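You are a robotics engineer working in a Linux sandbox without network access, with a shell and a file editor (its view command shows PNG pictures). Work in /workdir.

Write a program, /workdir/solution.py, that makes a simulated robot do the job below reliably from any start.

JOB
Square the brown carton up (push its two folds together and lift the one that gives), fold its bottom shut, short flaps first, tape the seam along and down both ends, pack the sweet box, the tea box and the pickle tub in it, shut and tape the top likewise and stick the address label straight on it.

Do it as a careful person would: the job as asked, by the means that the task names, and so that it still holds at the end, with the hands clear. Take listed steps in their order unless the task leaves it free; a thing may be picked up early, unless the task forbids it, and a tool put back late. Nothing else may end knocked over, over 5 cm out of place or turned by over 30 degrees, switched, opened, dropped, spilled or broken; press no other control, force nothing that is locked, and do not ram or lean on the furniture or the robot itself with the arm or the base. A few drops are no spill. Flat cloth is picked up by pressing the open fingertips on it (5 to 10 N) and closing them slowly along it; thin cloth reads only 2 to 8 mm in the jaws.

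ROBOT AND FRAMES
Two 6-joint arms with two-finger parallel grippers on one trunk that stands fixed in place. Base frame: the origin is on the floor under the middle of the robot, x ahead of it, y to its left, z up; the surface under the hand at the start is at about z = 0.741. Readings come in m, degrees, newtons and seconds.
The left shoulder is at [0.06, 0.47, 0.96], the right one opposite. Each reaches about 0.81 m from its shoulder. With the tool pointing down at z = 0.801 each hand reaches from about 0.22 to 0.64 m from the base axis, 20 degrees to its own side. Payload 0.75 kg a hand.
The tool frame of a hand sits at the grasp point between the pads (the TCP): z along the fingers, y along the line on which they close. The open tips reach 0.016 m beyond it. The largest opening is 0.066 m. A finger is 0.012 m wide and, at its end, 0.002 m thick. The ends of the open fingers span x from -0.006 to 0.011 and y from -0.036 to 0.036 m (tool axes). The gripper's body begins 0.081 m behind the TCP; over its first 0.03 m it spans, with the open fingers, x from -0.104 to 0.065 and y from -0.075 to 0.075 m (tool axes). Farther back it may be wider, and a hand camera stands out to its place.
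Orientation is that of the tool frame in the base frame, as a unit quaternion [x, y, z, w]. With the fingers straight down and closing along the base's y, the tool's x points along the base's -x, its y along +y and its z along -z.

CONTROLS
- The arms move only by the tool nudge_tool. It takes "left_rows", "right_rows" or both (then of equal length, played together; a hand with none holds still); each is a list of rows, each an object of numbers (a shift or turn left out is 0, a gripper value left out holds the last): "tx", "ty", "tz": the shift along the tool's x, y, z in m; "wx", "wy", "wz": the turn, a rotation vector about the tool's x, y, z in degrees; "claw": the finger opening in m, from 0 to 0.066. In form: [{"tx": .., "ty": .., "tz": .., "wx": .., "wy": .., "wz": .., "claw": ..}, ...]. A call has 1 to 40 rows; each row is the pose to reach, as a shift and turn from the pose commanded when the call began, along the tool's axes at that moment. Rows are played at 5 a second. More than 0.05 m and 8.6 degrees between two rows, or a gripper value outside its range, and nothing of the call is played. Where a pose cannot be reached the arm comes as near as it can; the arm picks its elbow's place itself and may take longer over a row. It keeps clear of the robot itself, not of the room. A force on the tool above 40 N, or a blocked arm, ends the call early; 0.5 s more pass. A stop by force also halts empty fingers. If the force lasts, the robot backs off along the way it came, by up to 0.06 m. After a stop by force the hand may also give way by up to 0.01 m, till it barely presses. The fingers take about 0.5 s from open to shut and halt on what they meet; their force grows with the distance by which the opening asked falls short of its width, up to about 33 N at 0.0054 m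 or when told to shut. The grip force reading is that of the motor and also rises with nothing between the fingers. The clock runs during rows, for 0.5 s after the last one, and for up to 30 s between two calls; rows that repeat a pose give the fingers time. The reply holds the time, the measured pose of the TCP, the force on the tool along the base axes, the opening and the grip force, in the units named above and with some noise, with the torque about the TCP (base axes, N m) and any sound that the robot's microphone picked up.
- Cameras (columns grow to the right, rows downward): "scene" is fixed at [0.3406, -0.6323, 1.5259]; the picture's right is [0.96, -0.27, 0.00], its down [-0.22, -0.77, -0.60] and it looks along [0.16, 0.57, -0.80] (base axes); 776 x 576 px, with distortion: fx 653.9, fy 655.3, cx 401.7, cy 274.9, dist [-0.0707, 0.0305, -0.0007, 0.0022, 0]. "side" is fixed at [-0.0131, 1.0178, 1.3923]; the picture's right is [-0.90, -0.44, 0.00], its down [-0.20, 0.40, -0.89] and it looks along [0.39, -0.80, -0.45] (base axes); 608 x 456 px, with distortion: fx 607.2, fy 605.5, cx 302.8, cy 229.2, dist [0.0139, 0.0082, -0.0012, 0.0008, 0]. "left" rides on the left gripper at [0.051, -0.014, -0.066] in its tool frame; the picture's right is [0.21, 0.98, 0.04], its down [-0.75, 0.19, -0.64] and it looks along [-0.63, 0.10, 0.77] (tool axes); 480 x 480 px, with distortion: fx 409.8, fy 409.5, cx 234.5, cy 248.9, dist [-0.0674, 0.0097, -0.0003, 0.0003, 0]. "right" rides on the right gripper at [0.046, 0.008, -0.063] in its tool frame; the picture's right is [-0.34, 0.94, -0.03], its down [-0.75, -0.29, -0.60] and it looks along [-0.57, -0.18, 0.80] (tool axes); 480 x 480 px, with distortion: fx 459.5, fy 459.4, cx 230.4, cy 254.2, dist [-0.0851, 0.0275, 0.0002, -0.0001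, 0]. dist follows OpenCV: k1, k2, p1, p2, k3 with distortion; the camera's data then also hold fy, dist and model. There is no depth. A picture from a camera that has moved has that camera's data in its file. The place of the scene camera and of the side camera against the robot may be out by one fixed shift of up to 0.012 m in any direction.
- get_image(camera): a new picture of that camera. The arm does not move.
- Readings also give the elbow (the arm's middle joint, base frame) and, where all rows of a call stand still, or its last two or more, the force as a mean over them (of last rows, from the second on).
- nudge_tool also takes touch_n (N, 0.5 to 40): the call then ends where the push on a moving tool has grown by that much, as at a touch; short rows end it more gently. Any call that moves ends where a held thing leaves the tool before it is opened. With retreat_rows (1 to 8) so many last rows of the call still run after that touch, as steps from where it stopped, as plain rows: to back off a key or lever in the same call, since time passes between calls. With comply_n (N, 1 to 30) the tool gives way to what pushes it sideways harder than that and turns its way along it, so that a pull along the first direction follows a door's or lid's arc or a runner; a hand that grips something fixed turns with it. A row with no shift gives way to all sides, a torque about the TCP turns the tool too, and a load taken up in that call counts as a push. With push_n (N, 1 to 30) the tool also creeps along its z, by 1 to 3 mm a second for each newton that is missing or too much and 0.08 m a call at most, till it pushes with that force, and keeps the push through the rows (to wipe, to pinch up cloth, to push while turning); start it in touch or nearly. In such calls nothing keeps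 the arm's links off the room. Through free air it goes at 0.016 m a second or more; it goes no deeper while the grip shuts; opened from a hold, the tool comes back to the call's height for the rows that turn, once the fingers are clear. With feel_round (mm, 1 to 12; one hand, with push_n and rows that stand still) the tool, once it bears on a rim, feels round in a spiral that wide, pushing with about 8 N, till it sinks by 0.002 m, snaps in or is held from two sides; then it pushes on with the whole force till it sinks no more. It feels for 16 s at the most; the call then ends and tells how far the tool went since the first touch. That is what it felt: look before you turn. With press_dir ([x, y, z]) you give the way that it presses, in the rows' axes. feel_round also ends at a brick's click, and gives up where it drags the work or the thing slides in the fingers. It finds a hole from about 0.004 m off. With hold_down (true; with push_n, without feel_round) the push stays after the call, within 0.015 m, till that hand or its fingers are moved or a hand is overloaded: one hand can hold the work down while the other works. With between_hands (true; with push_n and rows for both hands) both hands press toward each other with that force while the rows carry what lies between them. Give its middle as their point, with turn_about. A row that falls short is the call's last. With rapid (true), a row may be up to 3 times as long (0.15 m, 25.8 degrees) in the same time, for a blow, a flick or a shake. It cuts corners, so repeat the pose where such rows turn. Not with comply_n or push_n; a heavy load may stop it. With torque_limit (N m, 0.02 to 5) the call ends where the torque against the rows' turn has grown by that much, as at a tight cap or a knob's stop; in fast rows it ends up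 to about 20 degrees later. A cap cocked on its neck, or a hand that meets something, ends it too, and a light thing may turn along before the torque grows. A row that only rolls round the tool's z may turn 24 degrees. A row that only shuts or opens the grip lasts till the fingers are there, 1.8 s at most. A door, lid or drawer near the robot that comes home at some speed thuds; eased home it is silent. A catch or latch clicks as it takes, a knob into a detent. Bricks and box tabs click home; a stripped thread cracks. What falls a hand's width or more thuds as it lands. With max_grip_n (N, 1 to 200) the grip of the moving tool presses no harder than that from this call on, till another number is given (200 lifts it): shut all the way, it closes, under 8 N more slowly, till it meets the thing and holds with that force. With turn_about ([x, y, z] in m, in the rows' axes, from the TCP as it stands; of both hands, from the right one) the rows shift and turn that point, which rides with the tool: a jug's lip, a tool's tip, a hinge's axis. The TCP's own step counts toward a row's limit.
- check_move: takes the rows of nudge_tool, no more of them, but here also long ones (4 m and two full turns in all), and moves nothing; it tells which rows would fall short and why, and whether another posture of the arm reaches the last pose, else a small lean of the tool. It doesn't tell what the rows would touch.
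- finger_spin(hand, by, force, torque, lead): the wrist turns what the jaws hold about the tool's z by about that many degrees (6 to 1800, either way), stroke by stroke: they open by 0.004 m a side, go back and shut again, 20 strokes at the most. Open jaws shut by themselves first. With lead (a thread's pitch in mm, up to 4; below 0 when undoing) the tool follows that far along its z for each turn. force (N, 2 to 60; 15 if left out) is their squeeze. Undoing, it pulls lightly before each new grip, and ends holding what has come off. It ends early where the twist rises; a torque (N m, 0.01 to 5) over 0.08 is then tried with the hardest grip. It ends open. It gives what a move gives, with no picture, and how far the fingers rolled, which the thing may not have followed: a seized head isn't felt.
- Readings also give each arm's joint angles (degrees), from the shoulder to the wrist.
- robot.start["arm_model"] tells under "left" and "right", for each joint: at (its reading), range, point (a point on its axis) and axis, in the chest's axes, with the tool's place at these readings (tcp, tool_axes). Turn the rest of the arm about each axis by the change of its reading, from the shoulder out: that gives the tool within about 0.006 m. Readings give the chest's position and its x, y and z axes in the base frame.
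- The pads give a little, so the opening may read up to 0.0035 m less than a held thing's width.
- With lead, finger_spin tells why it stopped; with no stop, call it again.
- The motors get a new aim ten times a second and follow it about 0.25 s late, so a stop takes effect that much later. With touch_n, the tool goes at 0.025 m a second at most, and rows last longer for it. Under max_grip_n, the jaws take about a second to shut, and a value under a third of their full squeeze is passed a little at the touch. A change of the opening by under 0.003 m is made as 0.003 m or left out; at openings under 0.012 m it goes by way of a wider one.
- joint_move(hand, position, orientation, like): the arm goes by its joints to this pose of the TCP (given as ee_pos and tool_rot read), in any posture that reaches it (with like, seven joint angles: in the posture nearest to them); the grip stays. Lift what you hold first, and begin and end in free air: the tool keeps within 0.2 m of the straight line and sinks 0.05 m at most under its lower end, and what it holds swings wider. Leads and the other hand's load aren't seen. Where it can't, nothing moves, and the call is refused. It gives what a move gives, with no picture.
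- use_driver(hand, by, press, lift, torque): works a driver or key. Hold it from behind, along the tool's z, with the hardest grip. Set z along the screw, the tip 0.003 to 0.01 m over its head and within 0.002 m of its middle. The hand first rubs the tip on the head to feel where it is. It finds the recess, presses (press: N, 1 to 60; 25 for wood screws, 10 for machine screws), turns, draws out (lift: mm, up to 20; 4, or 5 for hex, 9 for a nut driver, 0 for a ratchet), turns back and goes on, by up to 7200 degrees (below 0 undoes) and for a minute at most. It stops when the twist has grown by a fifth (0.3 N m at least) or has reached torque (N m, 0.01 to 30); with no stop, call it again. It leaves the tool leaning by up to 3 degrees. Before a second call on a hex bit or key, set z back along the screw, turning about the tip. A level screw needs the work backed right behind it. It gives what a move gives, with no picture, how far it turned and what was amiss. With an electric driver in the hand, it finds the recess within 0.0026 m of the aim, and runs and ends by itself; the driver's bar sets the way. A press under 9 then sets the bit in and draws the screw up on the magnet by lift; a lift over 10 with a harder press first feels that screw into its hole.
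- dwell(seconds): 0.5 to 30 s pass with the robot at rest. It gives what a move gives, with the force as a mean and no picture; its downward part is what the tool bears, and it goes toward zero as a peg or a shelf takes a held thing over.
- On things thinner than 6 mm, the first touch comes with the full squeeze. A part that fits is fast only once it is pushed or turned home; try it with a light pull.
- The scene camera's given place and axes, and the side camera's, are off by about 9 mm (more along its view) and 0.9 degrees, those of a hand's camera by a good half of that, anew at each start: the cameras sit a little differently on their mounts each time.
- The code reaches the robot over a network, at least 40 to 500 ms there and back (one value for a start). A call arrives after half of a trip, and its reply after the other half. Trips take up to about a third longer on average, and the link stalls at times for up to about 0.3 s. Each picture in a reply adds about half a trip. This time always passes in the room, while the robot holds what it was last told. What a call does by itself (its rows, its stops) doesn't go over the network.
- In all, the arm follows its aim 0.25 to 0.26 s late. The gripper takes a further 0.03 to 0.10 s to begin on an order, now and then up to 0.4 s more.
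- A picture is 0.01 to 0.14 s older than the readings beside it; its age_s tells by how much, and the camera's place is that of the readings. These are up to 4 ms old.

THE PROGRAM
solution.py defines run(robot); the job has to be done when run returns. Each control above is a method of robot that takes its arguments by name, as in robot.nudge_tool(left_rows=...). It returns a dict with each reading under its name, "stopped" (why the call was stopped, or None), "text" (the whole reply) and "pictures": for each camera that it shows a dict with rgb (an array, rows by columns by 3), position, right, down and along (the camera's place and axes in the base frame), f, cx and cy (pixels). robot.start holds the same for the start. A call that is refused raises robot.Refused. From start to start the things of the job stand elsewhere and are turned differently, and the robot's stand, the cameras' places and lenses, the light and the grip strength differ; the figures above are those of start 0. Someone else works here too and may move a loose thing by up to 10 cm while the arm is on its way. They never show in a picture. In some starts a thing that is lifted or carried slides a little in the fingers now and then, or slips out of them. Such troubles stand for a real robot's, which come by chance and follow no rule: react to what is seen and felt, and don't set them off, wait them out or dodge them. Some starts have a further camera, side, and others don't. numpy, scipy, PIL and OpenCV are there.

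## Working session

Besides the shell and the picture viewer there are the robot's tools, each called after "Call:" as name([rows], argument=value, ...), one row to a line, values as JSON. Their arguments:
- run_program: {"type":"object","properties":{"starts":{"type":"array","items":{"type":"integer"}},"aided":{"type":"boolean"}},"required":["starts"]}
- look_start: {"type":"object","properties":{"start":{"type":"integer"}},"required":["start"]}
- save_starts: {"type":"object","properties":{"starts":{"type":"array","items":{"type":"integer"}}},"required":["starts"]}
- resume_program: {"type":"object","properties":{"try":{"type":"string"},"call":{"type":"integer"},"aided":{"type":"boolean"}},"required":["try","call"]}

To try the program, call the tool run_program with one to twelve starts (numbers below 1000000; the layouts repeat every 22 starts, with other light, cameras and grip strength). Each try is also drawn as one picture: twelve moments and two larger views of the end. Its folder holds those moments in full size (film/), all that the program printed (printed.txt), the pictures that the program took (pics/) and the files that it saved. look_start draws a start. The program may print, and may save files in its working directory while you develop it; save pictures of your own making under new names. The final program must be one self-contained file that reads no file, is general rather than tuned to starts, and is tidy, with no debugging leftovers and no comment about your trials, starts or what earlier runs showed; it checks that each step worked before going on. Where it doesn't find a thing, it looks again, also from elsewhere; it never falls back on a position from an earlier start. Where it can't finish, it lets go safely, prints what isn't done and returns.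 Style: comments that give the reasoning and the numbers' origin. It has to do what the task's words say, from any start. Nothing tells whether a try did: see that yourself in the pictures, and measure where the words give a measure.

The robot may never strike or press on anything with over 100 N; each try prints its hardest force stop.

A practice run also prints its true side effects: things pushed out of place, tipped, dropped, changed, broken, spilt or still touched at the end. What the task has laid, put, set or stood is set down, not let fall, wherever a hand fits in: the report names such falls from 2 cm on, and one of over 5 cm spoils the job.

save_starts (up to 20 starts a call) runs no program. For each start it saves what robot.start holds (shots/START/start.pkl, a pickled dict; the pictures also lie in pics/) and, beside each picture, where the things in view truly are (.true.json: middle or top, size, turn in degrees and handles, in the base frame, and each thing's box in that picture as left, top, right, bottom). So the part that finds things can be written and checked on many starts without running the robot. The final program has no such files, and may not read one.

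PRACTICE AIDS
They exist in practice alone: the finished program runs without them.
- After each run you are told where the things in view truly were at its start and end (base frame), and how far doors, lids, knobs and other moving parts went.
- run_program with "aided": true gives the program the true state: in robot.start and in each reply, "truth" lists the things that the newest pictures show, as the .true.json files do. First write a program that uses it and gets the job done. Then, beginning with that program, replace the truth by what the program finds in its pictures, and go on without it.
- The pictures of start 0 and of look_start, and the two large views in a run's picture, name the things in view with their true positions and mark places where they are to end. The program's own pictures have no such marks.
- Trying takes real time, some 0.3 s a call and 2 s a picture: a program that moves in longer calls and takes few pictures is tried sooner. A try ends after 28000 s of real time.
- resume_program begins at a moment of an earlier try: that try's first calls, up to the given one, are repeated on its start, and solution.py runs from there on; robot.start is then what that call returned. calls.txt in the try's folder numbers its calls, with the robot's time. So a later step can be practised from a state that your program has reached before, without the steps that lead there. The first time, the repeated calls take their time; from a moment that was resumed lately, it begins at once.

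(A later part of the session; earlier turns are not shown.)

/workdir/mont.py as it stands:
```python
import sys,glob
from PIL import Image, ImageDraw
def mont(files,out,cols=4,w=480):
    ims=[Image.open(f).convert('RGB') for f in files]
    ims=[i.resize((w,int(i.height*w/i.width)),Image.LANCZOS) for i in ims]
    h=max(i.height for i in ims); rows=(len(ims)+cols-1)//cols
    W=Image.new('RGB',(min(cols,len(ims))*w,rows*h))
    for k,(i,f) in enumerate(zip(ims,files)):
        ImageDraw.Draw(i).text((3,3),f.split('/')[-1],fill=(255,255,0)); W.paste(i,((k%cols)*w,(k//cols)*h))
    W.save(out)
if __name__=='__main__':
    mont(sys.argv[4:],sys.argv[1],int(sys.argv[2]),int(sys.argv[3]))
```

```bash
cd /workdir && sed -n 80,156p src/e_find.py
```

```text
class Bench:
    """What is known of the table and of the things on it."""

    def __init__(self, body):
        self.body, self.sight, self.height, self.carton = body, Sight(body), TABLE, None
        # The usual sizes; the true ones are measured.
        self.goods = [Packet('sweet box', 'pink', (.1, .055, .036)), Packet('tea box', 'green', (.081, .05, .04)),
                      Tub('pickle tub', 'yellow', (.056, .056, .043))]
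        self.label = Label('address label', 'white', (.114, .076, .075))
        self.gun = Gun('tape gun', 'red', (.07, .06, .055))

    def enter(self, thing, pose):
        thing.pose = pose
        self.body.things[thing.name] = thing.boxes()

    def enter_carton(self, carton):
        self.carton = carton
        self.body.things['carton'] = carton.boxes()
        return carton

    def patches(self, thing, views, bar):
        """(view, outline, middle, area) of the patches that may belong to the thing."""
        top = self.height + thing.size[2]
        taken = self.body.solids(without=[name for name in self.body.things if name == thing.name or name not in ('leaflet', 'counter', 'tape gun')])
        return [(view, *patch) for view in views for patch in self.sight.patches(view, thing.colour, bar, top)
                if .15 < patch[2] / thing.area < 4.5 and taken.distance(np.array([[*patch[1], top]]))[0] > .005]

    def fit(self, thing, patches, guess, doubt):
        """The pose near the guess (x, y, yaw) that explains the patches there, on how many whole outlines it rests, and a score."""
        def corners(x):
            return placed((x[0], x[1], self.height), x[2]) @ thing.corners(x[3:])

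        radius = np.linalg.norm(thing.corners(thing.size)[:, :2], axis=1).max() + .01
        near = [patch for patch in patches if norm(patch[2] - guess[:2]) < radius]
        sightings = [(view, np.concatenate([patch[1] for patch in group])) for view, group in itertools.groupby(near, lambda patch: patch[0])]
        blinds = [b for name, boxes in self.body.things.items() if name not in (thing.name, 'table', 'counter') for b in boxes]
        while sightings:
            x, misses, seen = fit_outline(sightings, corners, thing.faint, [*guess, *thing.size], [*doubt, *[thing.size_doubt] * 3], blinds)
            if misses.max() < thing.roughness:
                return placed((x[0], x[1], self.height), x[2]), seen.sum(), seen @ (thing.roughness - misses + .0005)
            del sightings[misses.argmax()]
        return None, 0., 0.

    def spot(self, thing, views, bar=0):
        """Find the thing anywhere in the views and note its place; False if they do not show it well."""
        patches = self.patches(thing, views, bar)

        def support(middle):
            return sum(max([min(area / thing.area, 1) for v, _, m, area in patches if v is view and norm(m - middle) < .04] + [0])
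                       for view in views)

        fits, tried = [], []
        for middle in sorted((patch[2] for patch in patches), key=support, reverse=True):
            if len(tried) < 4 and all(norm(middle - m) > .04 for m in tried):
                tried.append(middle)
                fits += [self.fit(thing, patches, [*middle, yaw], (.1, .1, 200)) for yaw in np.arange(-60, min(thing.period - 60, 90), 60)]
        fits = [(score, pose) for pose, seen, score in fits if seen > .7]
        if fits:
            pose = max(fits, key=lambda fit: fit[0])[1]
            self.enter(thing, placed(pose.p, wrap(azimuth(pose.R[:, 0]), thing.period)))
        return bool(fits) or not bar and self.spot(thing, views, 1)

    def confirm(self, thing, view):
        """Whether a close view shows the thing about where it is thought to be. Its place is refined by that."""
        for bar in (0, 1):
            pose, seen, _ = self.fit(thing, self.patches(thing, [view], bar), [*thing.pose.p[:2], azimuth(thing.pose.R[:, 0])], (.01, .01, 5))
            if seen > .05:
                self.enter(thing, pose)
                return True
        return False

    def lies_still(self, thing, view):
        """Whether a view from too near to show its outline has the thing's colour where its top should be."""
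        return self.sight.share(view, thing.colour, thing.pose @ thing.top()) > .42

    def seek(self, thing, arm, views=()):
```

```bash
cd /workdir && A=runs/112_start424/p; B=runs/112_start426/p; python3 mont.py v/m.png 4 360 $A/486_left.png $A/504_left.png $A/509_left.png $A/525_left.png $A/529_left.png $B/540_left.png $B/559_left.png $B/560_scene.png; ./py an/calls.py 112_start424/ 490 499 left | cut -c1-200;  ./py an/calls.py 112_start426/ 545 554 left | cut -c1-200
```

```text
490 n l2 [293,606,794] F[-1,1,-3] w66 C[389,-85,797] y-174 t90 w89 [?,90,90,?]  
491 n l4 [296,608,761] F[0,0,2] w66 C[389,-85,797] y-174 t90 w89 [?,90,90,?]  
492 n l2 [295,608,759] F[1,0,2] w66 C[389,-85,797] y-174 t90 w89 [?,90,90,?]  
493 n l4 [294,606,758] F[-1,1,2] w54 C[389,-85,797] y-174 t90 w89 [?,90,90,?]  
494 n l6 [315,651,829] F[-4,-4,-2] w54 C[389,-85,797] y-174 t90 w89 [?,90,90,?]  
495 j r0 [301,-468,1142] F[0,1,-4] w66 C[389,-85,797] y-174 t90 w? [?,?,?,?]  
496 j l0 [494,522,890] F[2,1,0] w44 C[389,-85,797] y-174 t90 w? [?,?,?,?]  stopped (left hand): the held thing left the tool; the commanded pose 
497 n l2 [491,516,889] F[-3,0,1] w22 C[389,-85,797] y-174 t90 w? [?,?,?,?]  
498 n l4 [491,516,889] F[-1,0,1] w47 C[389,-85,797] y-174 t90 w? [?,?,?,?]  
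499 n l4 [484,516,913] F[1,-1,-3] w47 C[389,-85,797] y-174 t90 w? [?,?,?,?]  
545 n l4 [349,365,759] F[1,0,2] w66 C[349,-31,794] y171 t90 w? [?,90,90,90]  
546 n l2 [348,365,758] F[2,0,2] w66 C[349,-31,794] y171 t90 w? [?,90,90,90]  
547 n l4 [348,365,758] F[2,0,3] w51 C[349,-31,794] y171 t90 w? [?,90,90,90]  
548 n l6 [371,403,826] F[-1,0,-5] w51 C[349,-31,794] y171 t90 w89 [?,90,90,?]  
549 j r0 [347,-129,1179] F[-1,1,-4] w66 C[349,-31,794] y171 t90 w? [90,90,?,90]  
550 j r0 [302,-452,1144] F[-1,1,-4] w66 C[349,-31,794] y171 t90 w89 [90,90,?,90]  
551 j l0 [449,341,913] F[2,0,2] w41 C[349,-31,794] y171 t90 w89 [90,90,?,90]  stopped (left hand): the held thing left the tool; the commanded pose 
552 n l2 [446,340,911] F[2,0,2] w23 C[349,-31,794] y171 t90 w89 [90,90,?,90]  
553 n l4 [445,340,911] F[-1,0,0] w48 C[349,-31,794] y171 t90 w89 [90,90,?,90]  
554 n l4 [436,349,933] F[0,0,-5] w48 C[349,-31,794] y171 t90 w89 [90,90,?,90]  
```

View /workdir/v/m.png

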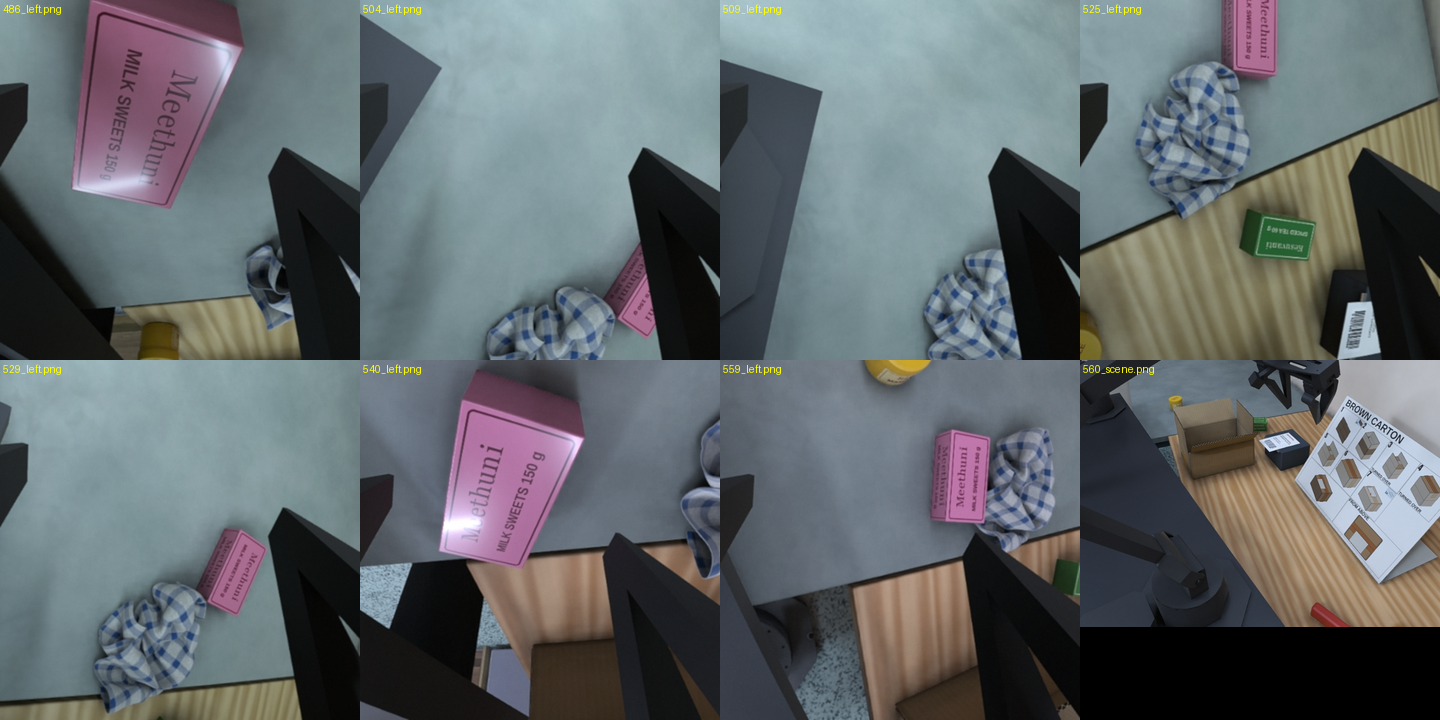

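View /workdir/runs/112_start430/film.png

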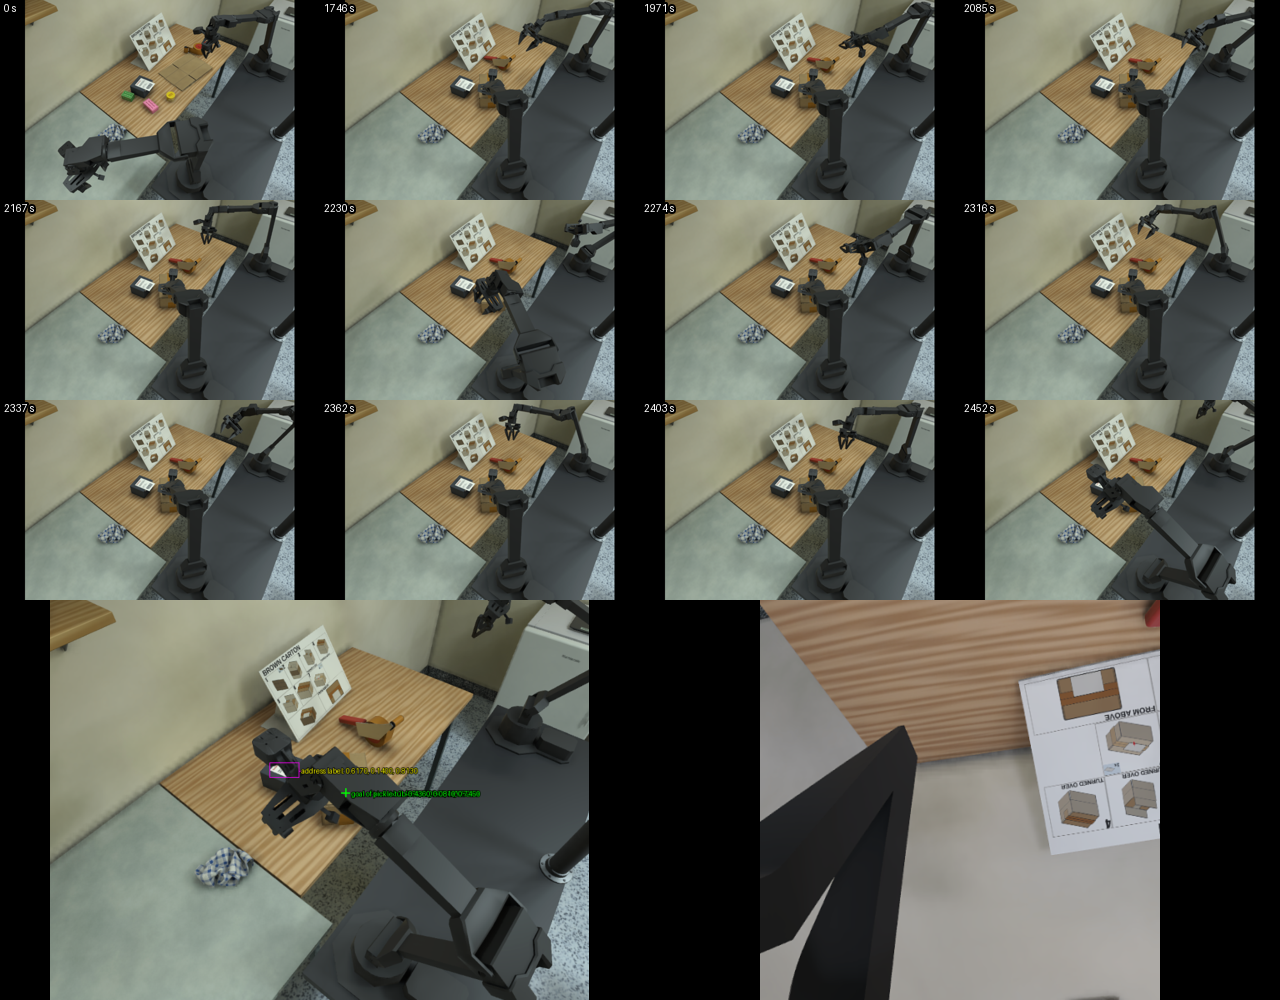

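```bash
cd /workdir
a=$(grep -n "def ready_gun\|def take_gun\|def right_gun\|def bring_gun" src/h_job.py | head -1 | cut -d: -f1); sed -n "$((a-3)),\$p" src/h_job.py | sed -n '1,/def stick_label/p' | grep -v "^$" | awk '/def (aim_gun|end_strip|start_strip|roll_on|wipe)/{skip=1; print; next} /^    def /{skip=0} !skip'; sed -n '/def tidy_up/,$p' src/h_job.py; sed -n 194,203p src/e_find.py
```

```text
        body.move(right, way[-1])
        self.bench.seek(gun, right)
    def ready_gun(self):
        """Where the wrist cannot turn to the handle's heading, or the trunk is in the way, the gun is first turned a little."""
        gun, others = self.bench.gun, self.body.solids(without=['table', 'tape gun'])
        changes = sorted(itertools.product((0, .02, -.02, .04), (0, .02, -.02, .04, -.04), range(-180, 180, 5)), key=lambda c: norm(c * np.array([600, 600, 1])))
        def handy(pose, play):
            return all(self.body.can(taking_gun(pose @ placed((0, 0, 0), turn))) for turn in np.arange(-play, play + 1, 2))
        def suits(change):
            points = skin_of(gun.boxes(gun.pose @ change))
            return others.distance(points).min() > .01 and handy(gun.pose @ change, 6)
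        for _ in range(3):
            if handy(gun.pose, 2):
                return
            self.bench.seek(gun, self.right)
            for change in filter(suits, (placed((x, y, 0), turn) for x, y, turn in changes)):
                if self.body.can(shifting_gun(gun.pose, gun.pose @ change)):
                    self.shift_gun(change)
                    break
    def right_gun(self):
        """The gun is laid down at a free spot near its own, with its handle about toward the shoulder."""
        body, gun, right = self.body, self.bench.gun, self.right
        others, foot = body.solids(without=['table', gun.name]), level(shoulder('right')) + self.bench.height * UP
        spots = [placed(foot + reach * heading(yaw), yaw + turn) for reach in (.36, .4, .44) for yaw in range(-40, 31, 10) for turn in (25, -25)]
        for spot in sorted(spots, key=lambda spot: norm(spot.p - gun.home[0].p)):
            if others.distance(skin_of(gun.boxes(spot))).min() > .02 and body.can(righting_gun(gun.pose, spot)):
                break
        else:
            raise NoRoom('there is no room to turn the tape gun over')
        (_, take, *way, away), = body.begin(righting_gun(gun.pose, spot))
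        self.grasp(right, gun, take, HANDLE)
        body.move(right, way, step=.015)
        right.carry(False)
        body.grip(right, .048)
        self.bench.enter(gun, spot)
        body.move(right, away)
    def take_gun(self):
        body, gun, right = self.body, self.bench.gun, self.right
        # It has a home only if it was taken and has not been put back: it has fallen.
        if gun.home and self.bench.gun_overturned(right):
            self.right_gun()
            if self.bench.gun_overturned(right):
                raise Missed('the tape gun still lies on its wrong side')
        self.ready_gun()
        above, before, hold, over = self.approach(gun, lambda: taking_gun(gun.pose))
        self.grasp(right, gun, hold, HANDLE)
        gun.home = gun.home or (gun.pose, (over, hold, before, above))
        right.carry(gun, gun.boxes(GUN_HOLD.inv()), (4., GUN_HOLD.inv() @ [.02, 0, .029]))
        del body.things[gun.name]
        body.move(right, over, step=.015)
    def return_gun(self):
        if not self.right.holding:
            self.take_gun()
        elif self.roller()[0] < -WALL - .03:
            # Back along the seam: from the near end the joints would swing the gun high and wide.
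            with suppress(OutOfReach):
                self.roll((-WALL - .045, ROOF + .04, 55, 0, 0), (0, ROOF + .04, 70, 0, 0), (WALL, ROOF + .04, 85, 0, 0), step=.025)
        self.put_back(self.right)
    def tidy_up(self):
        """The gun goes back as near to where it lay as the hand can bring it."""
        def restore():
            changes = (Pose().toward(self.gun_shift.inv(), share) for share in np.linspace(1, .2, 9))
            for change in itertools.islice((c for c in changes if self.body.can(shifting_gun(gun.pose, gun.pose @ c))), 1):
                self.shift_gun(change)
        gun = self.bench.gun
        if norm(self.gun_shift.p) > .025 or self.gun_shift.angle_to(Pose()) > 18:
            self.bench.seek(gun, self.right)
            self.persist(gun, self.right, restore)
        for arm in self.body.arms:
            self.body.park(arm)
    def roller(self):
        """Where the roller is, in the lid's axes."""
        return self.bench.carton.lid.inv() @ self.right.pose @ GUN_HOLD.inv() @ (ROLLER + self.slip)
    def roll(self, *stations, step=.007):
        """Each station is the roller's x and z over the seam, the gun's slope, and the push along x and z. Gives where the roller is."""
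        right, lid, roller = self.right, self.bench.carton.lid, GUN_HOLD.inv() @ ROLLER
        self.body.move(right, [right.pressing(rolling(lid, x, z, slope) @ Pose(-self.slip @ GUN_HOLD.R), lid.R @ [fx, 0, fz], roller)
                               for x, z, slope, fx, fz in stations], step=step, turn=4)
        if norm(self.roller()[::2] - stations[-1][:2]) > .03 + .0015 * norm(stations[-1][3:]):
            raise Failed('the tape gun has caught on something')
        return self.roller()
    def bring_gun(self):
        """Where the arm cannot quite follow the seam, the tape may run a little askew: 3 degrees are 5 mm at its ends."""
        carton = self.bench.carton
        for turn in (0, 1.5, -1.5, 3, -3):
            askew = self.bench.enter_carton(carton.at(carton.pose.turned(UP, turn, carton.middle)))
            with suppress(NoRoom):
                return self.body.begin(taping(askew.lid, self.bench.gun), .02, alone=True)
        raise NoRoom('the tape gun cannot be run along the seam')
    def aim_gun(self):
    def begin_strip(self, far):
        """Up the far wall and along a third of the seam.
        The tape takes hold under about 10 N. Unrolling it takes about 4 N and, on bare card, is heard as a rip.
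        """
        body, roll = self.body, self.roll
        roll((WALL + .018, -TAIL - .006, far, 0, 0), (WALL + .012, -TAIL - .004, far, 0, 0), step=.012)
        body.settle(self.right)
        # The roller rises as it comes in: rolled back over its own start, the tape would snap.
        roll((WALL, -TAIL, far, -11, 1), step=.005)
        roll((WALL, -.03, far, -11, 2), (WALL, -.008, far, -11, 3), step=.01)
        # The roller has to be clear of the edge before it goes on, or it would push the carton along.
        over = ROOF + .007
        over += max(ROOF + .003 - roll((WALL, .002, far, -5, 4), (WALL - .002, over, 90, -2, 4))[2], 0)
        body.heard = ''
        roll((WALL - .002, over, 90, -2, 4), (END - .008, over, 85, -4, 2), (END - .016, ROOF, 85, -4, -7), (.04, ROOF, 85, -4, -8))
        roll((.04, ROOF, 85, 0, -10))
        if not (self.tacked or body.heard.endswith('rip')):
            raise Failed('the tape does not run along the seam')
    def end_strip(self, near):
    def lift_off(self, arm, distance=.07):
        self.body.move(arm, [arm.pose, arm.pose.back(distance)], step=.015)
        arm.idle = True
    def lay_strip(self):
        """Fetch the gun, run it over the seam and put it back; False if the strip was broken off.
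        Each strip starts from a fresh grip, as the gun creeps in the jaws.
        """
        body, left, right, whole = self.body, self.left, self.right, False
        if left.idle:
            self.regain_hold()
        self.take_gun()
        lid = self.bench.carton.lid
        try:
            _, far, near = self.bring_gun()
            self.aim_gun()
            self.begin_strip(far)
            # That much tape holds the flaps. The left hand makes way and holds the carton from the side.
            self.tacked = True
            self.lift_off(left)
            self.hold_down(steadying(lid))
            self.end_strip(near)
            whole = True
        except Failed as trouble:
            if not right.holding:
                raise
            print(trouble)
            outward = lid.R[:, 0] * np.sign(self.roller()[0])
            with suppress(OutOfReach, Stopped):
                body.move(right, [right.pose, right.pose.shifted(.025 * outward + .01 * UP)], step=.01)
                body.move(right, lifted(right.aim, .04), step=.01)
        if self.tacked:
            self.lift_off(left)
            body.park(left)
        self.persist(self.bench.gun, right, self.return_gun)
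        return whole
    def tape(self):
        """If the strip is not seen to be whole, another one is laid over it."""
        bench, strips = self.bench, 0
        for _ in range(4):
            strips += self.persist(bench.gun, self.right, self.lay_strip)
            if not self.tacked:
                self.check_hold()
                continue
            bench.watch(self.body.arms[::-1])
            if bench.taped():
                return
            if strips == 3:
                print('Three strips have been laid, yet the pictures do not show tape everywhere.')
                return
        raise Failed('the tape does not cover the seam and both ends')
    # -------------------------------------------------------------------- turning over
    def turn_over(self):
        body, bench, goal = self.body, self.bench, standing(self.plan.fill, upper=TOP)
        if bench.carton.upper == TOP:
            return
        plans = {arm: body.begin(turning(bench.carton, goal, arm.hand), alone=True) for arm in body.arms}
        body.move_both({arm: [way[1].shifted(-.006 * inward[0])] for arm, (way, inward) in plans.items()})
        body.settle(*body.arms)
        squeezing = {arm: [arm.pressing(pose, 10 * n) for pose, n in zip(way[1:], inward)] for arm, (way, inward) in plans.items()}
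        body.move_both({arm: way[:1] for arm, way in squeezing.items()}, step=.004)
        body.move_both({arm: way[1:-1] for arm, way in squeezing.items()}, step=.012)
        body.move_both({arm: way[-1:] for arm, way in squeezing.items()}, step=.005)
        body.move_both({arm: [arm.pose, way[-1]] for arm, (way, _) in plans.items()}, step=.008)
        self.folding = self.tacked = False
        bench.enter_carton(goal)
        bench.watch(body.arms)
    def splay(self):
        """Bend both long flaps outward, each against the other, so that the gripper fits in."""
        def keep_in_place():
            if norm((self.bench.carton.middle - self.plan.fill.p)[:2]) > .02:
                self.left.idle = self.right.idle = True
                with suppress(NoRoom):
                    self.set_in_place(self.plan.fill)
        body = self.body
        keep_in_place()
        for _ in range(3):
            lid = self.bench.carton.lid
            ways = {arm: body.begin(splaying(lid, arm.hand))[0] for arm in body.arms}
            body.move_both({arm: way[1:2] for arm, way in ways.items()})
            body.move_both({arm: [arm.pressing(pose, folding_force(lid, EY * SIDE[arm.hand], min(f, 0), .058)) for pose, f in zip(way[1:], SPLAY)]
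                            for arm, way in ways.items()}, step=.008)
            body.move_both({arm: [arm.pose, lifted(arm.pose, .09)] for arm in body.arms}, step=.012)
            _, rests = self.watch_flaps(body.arms, 0, 0, [-45, -25, -8], [-45, -25, -8])
            keep_in_place()
            if max(rests[2:]) < -25:
                return
        raise Failed('the long flaps do not stay spread')
    # -------------------------------------------------------------------- the label
    def press_label(self, x):
        (_, press), = self.body.begin(pressing_lid(self.bench.carton.lid, 'right', x, LABEL_SIDE, .03, (75, 68, 60, 52, 44)), .015)
        self.body.move(self.right, [press, self.right.pressing(press, -10 * UP)], step=.008, rest=2)
    def take_label(self):
        body, left, label = self.body, self.left, self.bench.label
        self.bench.seek(label, left)
        (_, pinch, peeled), *manner = body.begin(taking_label(label, self.bench.carton.lid, body.can), .02)
        body.settle(left)
        body.move(left, pinch, step=.008)
        body.settle(left)
        body.grip(left, 0.)
        self.label_manner = manner
        left.carry(label, [Box(pinch.inv() @ label.pose, (-.057, .057), (-.038, .038), label.size[2] + np.array([-.03, .005]))])
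        body.move(left, peeled, step=.006)
        body.move(left, lifted(peeled, .04), step=.012)
    def lay_label(self):
        """The right hand holds the label's far end down while the left draws its lower finger off the glue."""
        body, left, lid = self.body, self.left, self.bench.carton.lid
        (_, *way, off, away), = body.begin(laying_label(lid, *self.label_manner), .015)
        body.settle(left)
        body.move(left, way, step=.006)
        left.carry(False)
        self.press_label(.03)
        body.move(left, lifted(way[-1], .006), claw=.012, rest=3)
        body.move(left, off, step=.005)
        body.move(left, away, step=.012)
        body.park(left)
        self.lift_off(self.right, .03)
    def stick_label(self):
    def tidy_up(self):
        """The gun goes back as near to where it lay as the hand can bring it."""
        def restore():
            changes = (Pose().toward(self.gun_shift.inv(), share) for share in np.linspace(1, .2, 9))
            for change in itertools.islice((c for c in changes if self.body.can(shifting_gun(gun.pose, gun.pose @ c))), 1):
                self.shift_gun(change)

        gun = self.bench.gun
        if norm(self.gun_shift.p) > .025 or self.gun_shift.angle_to(Pose()) > 18:
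            self.bench.seek(gun, self.right)
            self.persist(gun, self.right, restore)
        for arm in self.body.arms:
            self.body.park(arm)

    def roller(self):
        """Where the roller is, in the lid's axes."""
        return self.bench.carton.lid.inv() @ self.right.pose @ GUN_HOLD.inv() @ (ROLLER + self.slip)

    def roll(self, *stations, step=.007):
        """Each station is the roller's x and z over the seam, the gun's slope, and the push along x and z. Gives where the roller is."""
        right, lid, roller = self.right, self.bench.carton.lid, GUN_HOLD.inv() @ ROLLER
        self.body.move(right, [right.pressing(rolling(lid, x, z, slope) @ Pose(-self.slip @ GUN_HOLD.R), lid.R @ [fx, 0, fz], roller)
                               for x, z, slope, fx, fz in stations], step=step, turn=4)
        if norm(self.roller()[::2] - stations[-1][:2]) > .03 + .0015 * norm(stations[-1][3:]):
            raise Failed('the tape gun has caught on something')
        return self.roller()

    def bring_gun(self):
        """Where the arm cannot quite follow the seam, the tape may run a little askew: 3 degrees are 5 mm at its ends."""
        carton = self.bench.carton
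        for turn in (0, 1.5, -1.5, 3, -3):
            askew = self.bench.enter_carton(carton.at(carton.pose.turned(UP, turn, carton.middle)))
            with suppress(NoRoom):
                return self.body.begin(taping(askew.lid, self.bench.gun), .02, alone=True)
        raise NoRoom('the tape gun cannot be run along the seam')

    def aim_gun(self):
        """The gun may have slid in the jaws on its way. The left hand's camera looks along the seam and shows where the roller is."""
        self.slip = np.zeros(3)
        expected = self.roll((*HOVER, 88, 0, 0), step=.012) + HANG
        seen = self.bench.find_roller(self.bench.sight.picture(self.left), expected)
        if seen is not None:
            # The gun points down, with its z to the right. Two millimetres may be the camera's error.
            _, beside, above = seen - expected - np.clip(seen - expected, -.002, .002)
            self.slip = np.array([-above, 0, -beside])
        self.roll((WALL + .016, HOVER[1], 85, 0, 0), step=.012)

    def begin_strip(self, far):
        """Up the far wall and along a third of the seam.

        The tape takes hold under about 10 N. Unrolling it takes about 4 N and, on bare card, is heard as a rip.
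        """
        body, roll = self.body, self.roll
        roll((WALL + .018, -TAIL - .006, far, 0, 0), (WALL + .012, -TAIL - .004, far, 0, 0), step=.012)
        body.settle(self.right)
        # The roller rises as it comes in: rolled back over its own start, the tape would snap.
        roll((WALL, -TAIL, far, -11, 1), step=.005)
        roll((WALL, -.03, far, -11, 2), (WALL, -.008, far, -11, 3), step=.01)
        # The roller has to be clear of the edge before it goes on, or it would push the carton along.
        over = ROOF + .007
        over += max(ROOF + .003 - roll((WALL, .002, far, -5, 4), (WALL - .002, over, 90, -2, 4))[2], 0)
        body.heard = ''
        roll((WALL - .002, over, 90, -2, 4), (END - .008, over, 85, -4, 2), (END - .016, ROOF, 85, -4, -7), (.04, ROOF, 85, -4, -8))
        roll((.04, ROOF, 85, 0, -10))
        if not (self.tacked or body.heard.endswith('rip')):
            raise Failed('the tape does not run along the seam')

    def end_strip(self, near):
        """On along the seam and down the near wall; there the gun is tilted so that its blade cuts."""
        body, roll = self.body, self.roll
        roll((.03, ROOF, 85, -4, -8), (-.07, ROOF, 60, -4, -8), (.008 - END, ROOF, 38, -4, -8))
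        # Again the roller has to be clear of the edge, but only just: drawn far out, the tape tears.
        over, flat = WALL + .002, near - 5
        over += np.clip(roll((-WALL, ROOF, 30, -4, -1), (-over, .006, flat, -3, -1))[0] + WALL + .003, -.004, .02)
        deep = roll((-over, .006, flat, -3, -1), (-over, -.003, flat, 0, -4), (-WALL, -.006, flat, 10, -3), (-WALL, -.016, flat, 10, -1), step=.005)[0] + WALL
        # The push turns the gun in the jaws. Then the roller seems to be in the wall, and it is lower than it seems.
        low = np.clip(deep, .003, .014) - TAIL
        roll((-WALL, low, near, 10, -1), step=.008)
        body.heard = ''
        for higher, slope in ((0, 46), (0, 54), (.002, 60), (.009, 54), (.011, 64), (.016, 70)):
            roll((-WALL, low + higher, slope, 10, -1))
            if body.heard.endswith('snap'):
                roll((-WALL - .03, low + higher, slope, 0, 0), (-WALL - .045, -.02, 50, 0, 0), step=.012)
                return
        raise Failed('the tape is not cut')

    def lift_off(self, arm, distance=.07):
        self.body.move(arm, [arm.pose, arm.pose.back(distance)], step=.015)
        arm.idle = True

    def lay_strip(self):
        """Fetch the gun, run it over the seam and put it back; False if the strip was broken off.

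        Each strip starts from a fresh grip, as the gun creeps in the jaws.
        """
        body, left, right, whole = self.body, self.left, self.right, False
        if left.idle:
            self.regain_hold()
        self.take_gun()
        lid = self.bench.carton.lid
        try:
            _, far, near = self.bring_gun()
            self.aim_gun()
            self.begin_strip(far)
            # That much tape holds the flaps. The left hand makes way and holds the carton from the side.
            self.tacked = True
            self.lift_off(left)
            self.hold_down(steadying(lid))
            self.end_strip(near)
            whole = True
        except Failed as trouble:
            if not right.holding:
                raise
            print(trouble)
            outward = lid.R[:, 0] * np.sign(self.roller()[0])
            with suppress(OutOfReach, Stopped):
                body.move(right, [right.pose, right.pose.shifted(.025 * outward + .01 * UP)], step=.01)
                body.move(right, lifted(right.aim, .04), step=.01)
        if self.tacked:
            self.lift_off(left)
            body.park(left)
        self.persist(self.bench.gun, right, self.return_gun)
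        return whole

    def tape(self):
        """If the strip is not seen to be whole, another one is laid over it."""
        bench, strips = self.bench, 0
        for _ in range(4):
            strips += self.persist(bench.gun, self.right, self.lay_strip)
            if not self.tacked:
                self.check_hold()
                continue
            bench.watch(self.body.arms[::-1])
            if bench.taped():
                return
            if strips == 3:
                print('Three strips have been laid, yet the pictures do not show tape everywhere.')
                return
        raise Failed('the tape does not cover the seam and both ends')

    # -------------------------------------------------------------------- turning over

    def turn_over(self):
        body, bench, goal = self.body, self.bench, standing(self.plan.fill, upper=TOP)
        if bench.carton.upper == TOP:
            return
        plans = {arm: body.begin(turning(bench.carton, goal, arm.hand), alone=True) for arm in body.arms}
        body.move_both({arm: [way[1].shifted(-.006 * inward[0])] for arm, (way, inward) in plans.items()})
        body.settle(*body.arms)
        squeezing = {arm: [arm.pressing(pose, 10 * n) for pose, n in zip(way[1:], inward)] for arm, (way, inward) in plans.items()}
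        body.move_both({arm: way[:1] for arm, way in squeezing.items()}, step=.004)
        body.move_both({arm: way[1:-1] for arm, way in squeezing.items()}, step=.012)
        body.move_both({arm: way[-1:] for arm, way in squeezing.items()}, step=.005)
        body.move_both({arm: [arm.pose, way[-1]] for arm, (way, _) in plans.items()}, step=.008)
        self.folding = self.tacked = False
        bench.enter_carton(goal)
        bench.watch(body.arms)

    def splay(self):
        """Bend both long flaps outward, each against the other, so that the gripper fits in."""
        def keep_in_place():
            if norm((self.bench.carton.middle - self.plan.fill.p)[:2]) > .02:
                self.left.idle = self.right.idle = True
                with suppress(NoRoom):
                    self.set_in_place(self.plan.fill)

        body = self.body
        keep_in_place()
        for _ in range(3):
            lid = self.bench.carton.lid
            ways = {arm: body.begin(splaying(lid, arm.hand))[0] for arm in body.arms}
            body.move_both({arm: way[1:2] for arm, way in ways.items()})
            body.move_both({arm: [arm.pressing(pose, folding_force(lid, EY * SIDE[arm.hand], min(f, 0), .058)) for pose, f in zip(way[1:], SPLAY)]
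                            for arm, way in ways.items()}, step=.008)
            body.move_both({arm: [arm.pose, lifted(arm.pose, .09)] for arm in body.arms}, step=.012)
            _, rests = self.watch_flaps(body.arms, 0, 0, [-45, -25, -8], [-45, -25, -8])
            keep_in_place()
            if max(rests[2:]) < -25:
                return
        raise Failed('the long flaps do not stay spread')

    # -------------------------------------------------------------------- the label

    def press_label(self, x):
        (_, press), = self.body.begin(pressing_lid(self.bench.carton.lid, 'right', x, LABEL_SIDE, .03, (75, 68, 60, 52, 44)), .015)
        self.body.move(self.right, [press, self.right.pressing(press, -10 * UP)], step=.008, rest=2)

    def take_label(self):
        body, left, label = self.body, self.left, self.bench.label
        self.bench.seek(label, left)
        (_, pinch, peeled), *manner = body.begin(taking_label(label, self.bench.carton.lid, body.can), .02)
        body.settle(left)
        body.move(left, pinch, step=.008)
        body.settle(left)
        body.grip(left, 0.)
        self.label_manner = manner
        left.carry(label, [Box(pinch.inv() @ label.pose, (-.057, .057), (-.038, .038), label.size[2] + np.array([-.03, .005]))])
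        body.move(left, peeled, step=.006)
        body.move(left, lifted(peeled, .04), step=.012)

    def lay_label(self):
        """The right hand holds the label's far end down while the left draws its lower finger off the glue."""
        body, left, lid = self.body, self.left, self.bench.carton.lid
        (_, *way, off, away), = body.begin(laying_label(lid, *self.label_manner), .015)
        body.settle(left)
        body.move(left, way, step=.006)
        left.carry(False)
        self.press_label(.03)
        body.move(left, lifted(way[-1], .006), claw=.012, rest=3)
        body.move(left, off, step=.005)
        body.move(left, away, step=.012)
        body.park(left)
        self.lift_off(self.right, .03)

    def stick_label(self):
        if not self.label_manner:
            self.take_label()
        if self.left.holding:
            self.lay_label()
        for x in (0, -.033):
            self.press_label(x)
            self.lift_off(self.right, .03)
        if not self.bench.labelled():
            self.label_manner = None
            raise Failed('the label is not to be seen on the lid')


def run(robot):
    Job(robot).work()

        self.enter(gun, min((handle.pose @ placed((0, 0, 0), turn) @ Pose((.093, .017, 0)) for turn in (0, 180)), key=warmth))
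        return True

    def track(self, views, shift=.015, corners=None, flaps=None):
        """Fit the carton's place to the views; also its corner, within (least, most), and some flaps, each near one of its given angles."""
        last, flaps = self.carton, flaps or {}
        unsure = [4 + list(last.flaps).index(key) for key in flaps]
        sure = [k for k in range(12) if k not in unsure]
```

```bash
cd /workdir && grep -n "def fit_outline" -A52 src/d_sight.py | cut -d- -f2- ; sed -n 284,318p src/d_sight.py; sed -n '/-- taping the top/,/PRINT 768/p' runs/112_start430/log.txt | grep -v "tape gun False" | cut -c1-160; ls runs/112_start430/p | sort -n | sed -n '/^60/,/^72/p' | grep -v scene| tr '\n' ' '
```

```text
207:def fit_outline(sightings, corners, faint, x, doubt, blinds):
    """Fit x so that corners(x) fill the convex outline of the pixels in each (view, pixels).

    The thing may be larger where its first `faint` corners lie, and where the picture's border, the robot or
    one of the boxes `blinds` may cut the outline. Gives x, and for each outline its usual miss (m) and its uncut share.
    """
    x, doubt, measures = np.array(x, float), np.array(doubt), []
    first = corners(x)
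    for view, pixels in sightings:
        reach = pixels @ BEARINGS.T
        beyond = view.ground(pixels[reach.argmax(0)] + 3 * BEARINGS, first[:, 2].mean())
        measures.append((view, reach.max(0) + .5, view.sees(beyond, blinds), norm(first.mean(0) - view.pose.p) / view.focal[0]))

    def misses(change):
        points, parts = corners(x + change * doubt), []
        for view, reach, whole, _ in measures:
            over = view.pixels(points) @ BEARINGS.T - reach
            parts.append(np.minimum(over.max(0), 0) + whole * (.9 * np.maximum(over[faint:].max(0), 0) + .1 * np.maximum(over.max(0), 0)))
        return np.concatenate(parts + [3 * change])

    change = np.zeros(len(x))
    for scale in (10, 1.5):
        change = least_squares(misses, change, bounds=(-3, 3), loss='cauchy' if scale < 2 else 'soft_l1', f_scale=scale, max_nfev=25).x
    whole = np.array([m[2] for m in measures])
    metres = np.abs(misses(change)[:-len(x)]).reshape(whole.shape) * [m[3:] for m in measures]
    return x + change * doubt, (np.minimum(metres, .006).sum(1) + .004) / ((metres > 0).sum(1) + 1), whole.mean(1)


CARD_TONE = np.array([0, .19, .27])         # the carton's colour against white paper


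class Sight:
    """Takes pictures, and picks out colours in them."""

    def __init__(self, body):
        self.body = body
        self.wood = 0.          # the yellowest that the table gets
        self.mounts = {arm: arm.reading.inv() @ told_pose(body.reply['pictures'][arm.hand]) for arm in body.arms}

    def picture(self, arm=None):
        name = arm.hand if arm else 'scene'
        if arm:
            # A picture is older than its readings, so the arm has to have stood still for a moment.
            self.body.wait(.5)
        return View(self.body.robot.get_image(camera=name)['pictures'][name], self.body, arm)

    def overview(self):
        """A list with a picture by the scene camera, if that could be calibrated."""
        return [self.picture()] if None in self.body.casts else []

    def look(self, arm, target, distance, swerve=0., dip=60., roll=None):
        """A picture of `target` by the hand's camera, as nearly as the arm can from the given side.

    def coloured(self, view, colour, bar):
        """A mask of the pixels that have this colour. Glare pales things and they tint what is near, so there are two bars, 0 and 1."""
        light, red, yellow = cv2.split(cv2.GaussianBlur(view.tones, (0, 0), .7) - view.cast)
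        lit = light > 3.2
        if colour == 'green':
            return lit & (.15 * yellow - red > (.12, .28)[bar]) & (yellow > .06)
        if colour == 'pink':
            return lit & (red - yellow > (.3, .12)[bar]) & (red > .1) & (red < .78)
        if colour == 'red':
            return lit & (red - .25 * yellow > (.55, .42)[bar])
        # The exposure follows the scene, so brightness is judged against that of wood and card.
        table = warm(view.tones - view.cast)
        light = light - (np.percentile(light[table], 70) if table.mean() > .02 else 4.9)
        if colour == 'white':
            return (np.maximum(np.abs(red) / .13, np.abs(yellow) / .16) < (1, 1.4)[bar]) & (light > (-.1, .15)[bar])
        # Yellow; where the lamp glares on it, it is nearly white.
        return lit & (red > -.03) & (red < .17 + .2 * yellow) & (np.maximum(yellow - self.wood, 0) / .14 + np.maximum(light, 0) / .33 > (1, 1.8)[bar])

    def share(self, view, colour, points):
        """Of those points that the view shows, the share that has this colour."""
        x, y = view.pixels(points[view.sees(points)]).astype(int).T
        return ((self.coloured(view, colour, 0) | self.coloured(view, colour, 1))[y, x].sum() + 1) / (len(x) + 1)

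    def patches(self, view, colour, bar, height):
        """For each patch of that colour: its outline in pixels, and the middle and area that it has if it lies at that height."""
        mask = cv2.morphologyEx(self.coloured(view, colour, bar).astype(np.uint8), cv2.MORPH_CLOSE, np.ones((3, 3)))
        mask = cv2.morphologyEx(mask, cv2.MORPH_OPEN, np.ones((3, 3)))
        for contour in filter(lambda c: cv2.contourArea(c) > 60, cv2.findContours(mask, cv2.RETR_EXTERNAL, cv2.CHAIN_APPROX_NONE)[0]):
            # The dark fingers can take on any colour.
            contour = contour[~view.robot.hide(view.pose.p, view.ground(contour[:, 0].astype(float), height), -.001)]
            if len(contour) > 20:
                pixels = cv2.convexHull(contour)[:, 0].astype(float)
                shape = cv2.moments(view.ground(pixels, height)[:, :2].astype(np.float32) * 1e3)
                if shape['m00'] > 0:
                    yield pixels, np.array([shape['m10'], shape['m01']]) / shape['m00'] / 1e3, shape['m00'] / 1e6
-- taping the top
confirm #559 tape gun True ERR [-11,3] 5
confirm #562 tape gun True ERR [-4,3] 2
share 565 red 0.97 36 36 
roller 575 [74,-1,34] [0,1,5]
TEXT 579 ['heard: rip']
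TEXT 580 ['heard: rip, snap, rip']
TEXT 582 ['heard: rip, rip, rip']
TEXT 588 ['heard: rip, rip, rip, rip, rip']
TEXT 589 ['heard: rip']
TEXT 593 ['heard: snap']
TEXT 599 ['stopped (right hand): the held thing left the tool; the commanded pose is now the measured one']
PRINT 599 the tape gun slipped out of the hand; trying again | return_gun>put_back ['self.body.begin(Move(arm.hand, arm.width, [(0, [over, low])], touches=']
spot #707 tape gun True ERR [98,-22] 40
PRINT 714 the fingers came down on the tape gun; trying again | return_gun>take_gun>right_gun>grasp ["raise Missed(f'the fingers came down on the {thing.name}')
spot #750 tape gun True
spot #754 tape gun True ERR [81,-4] 179
share 757 red 0.45 30 30 False
spot #761 tape gun True ERR [87,1] -13
PRINT 768 the fingers came down on the tape gun; trying again | return_gun>take_gun>right_gun>grasp ["raise Missed(f'the fingers came down on the {thing.name}')
607_right.png 611_right.png 615_right.png 619_right.png 623_right.png 627_right.png 631_right.png 636_left.png 640_left.png 644_left.png 648_left.png 652_left.png 656_right.png 660_right.png 664_right.png 668_right.png 672_right.png 676_right.png 681_right.png 685_left.png 689_left.png 693_left.png 697_left.png 701_left.png 706_right.png 710_right.png 721_right.png 
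```

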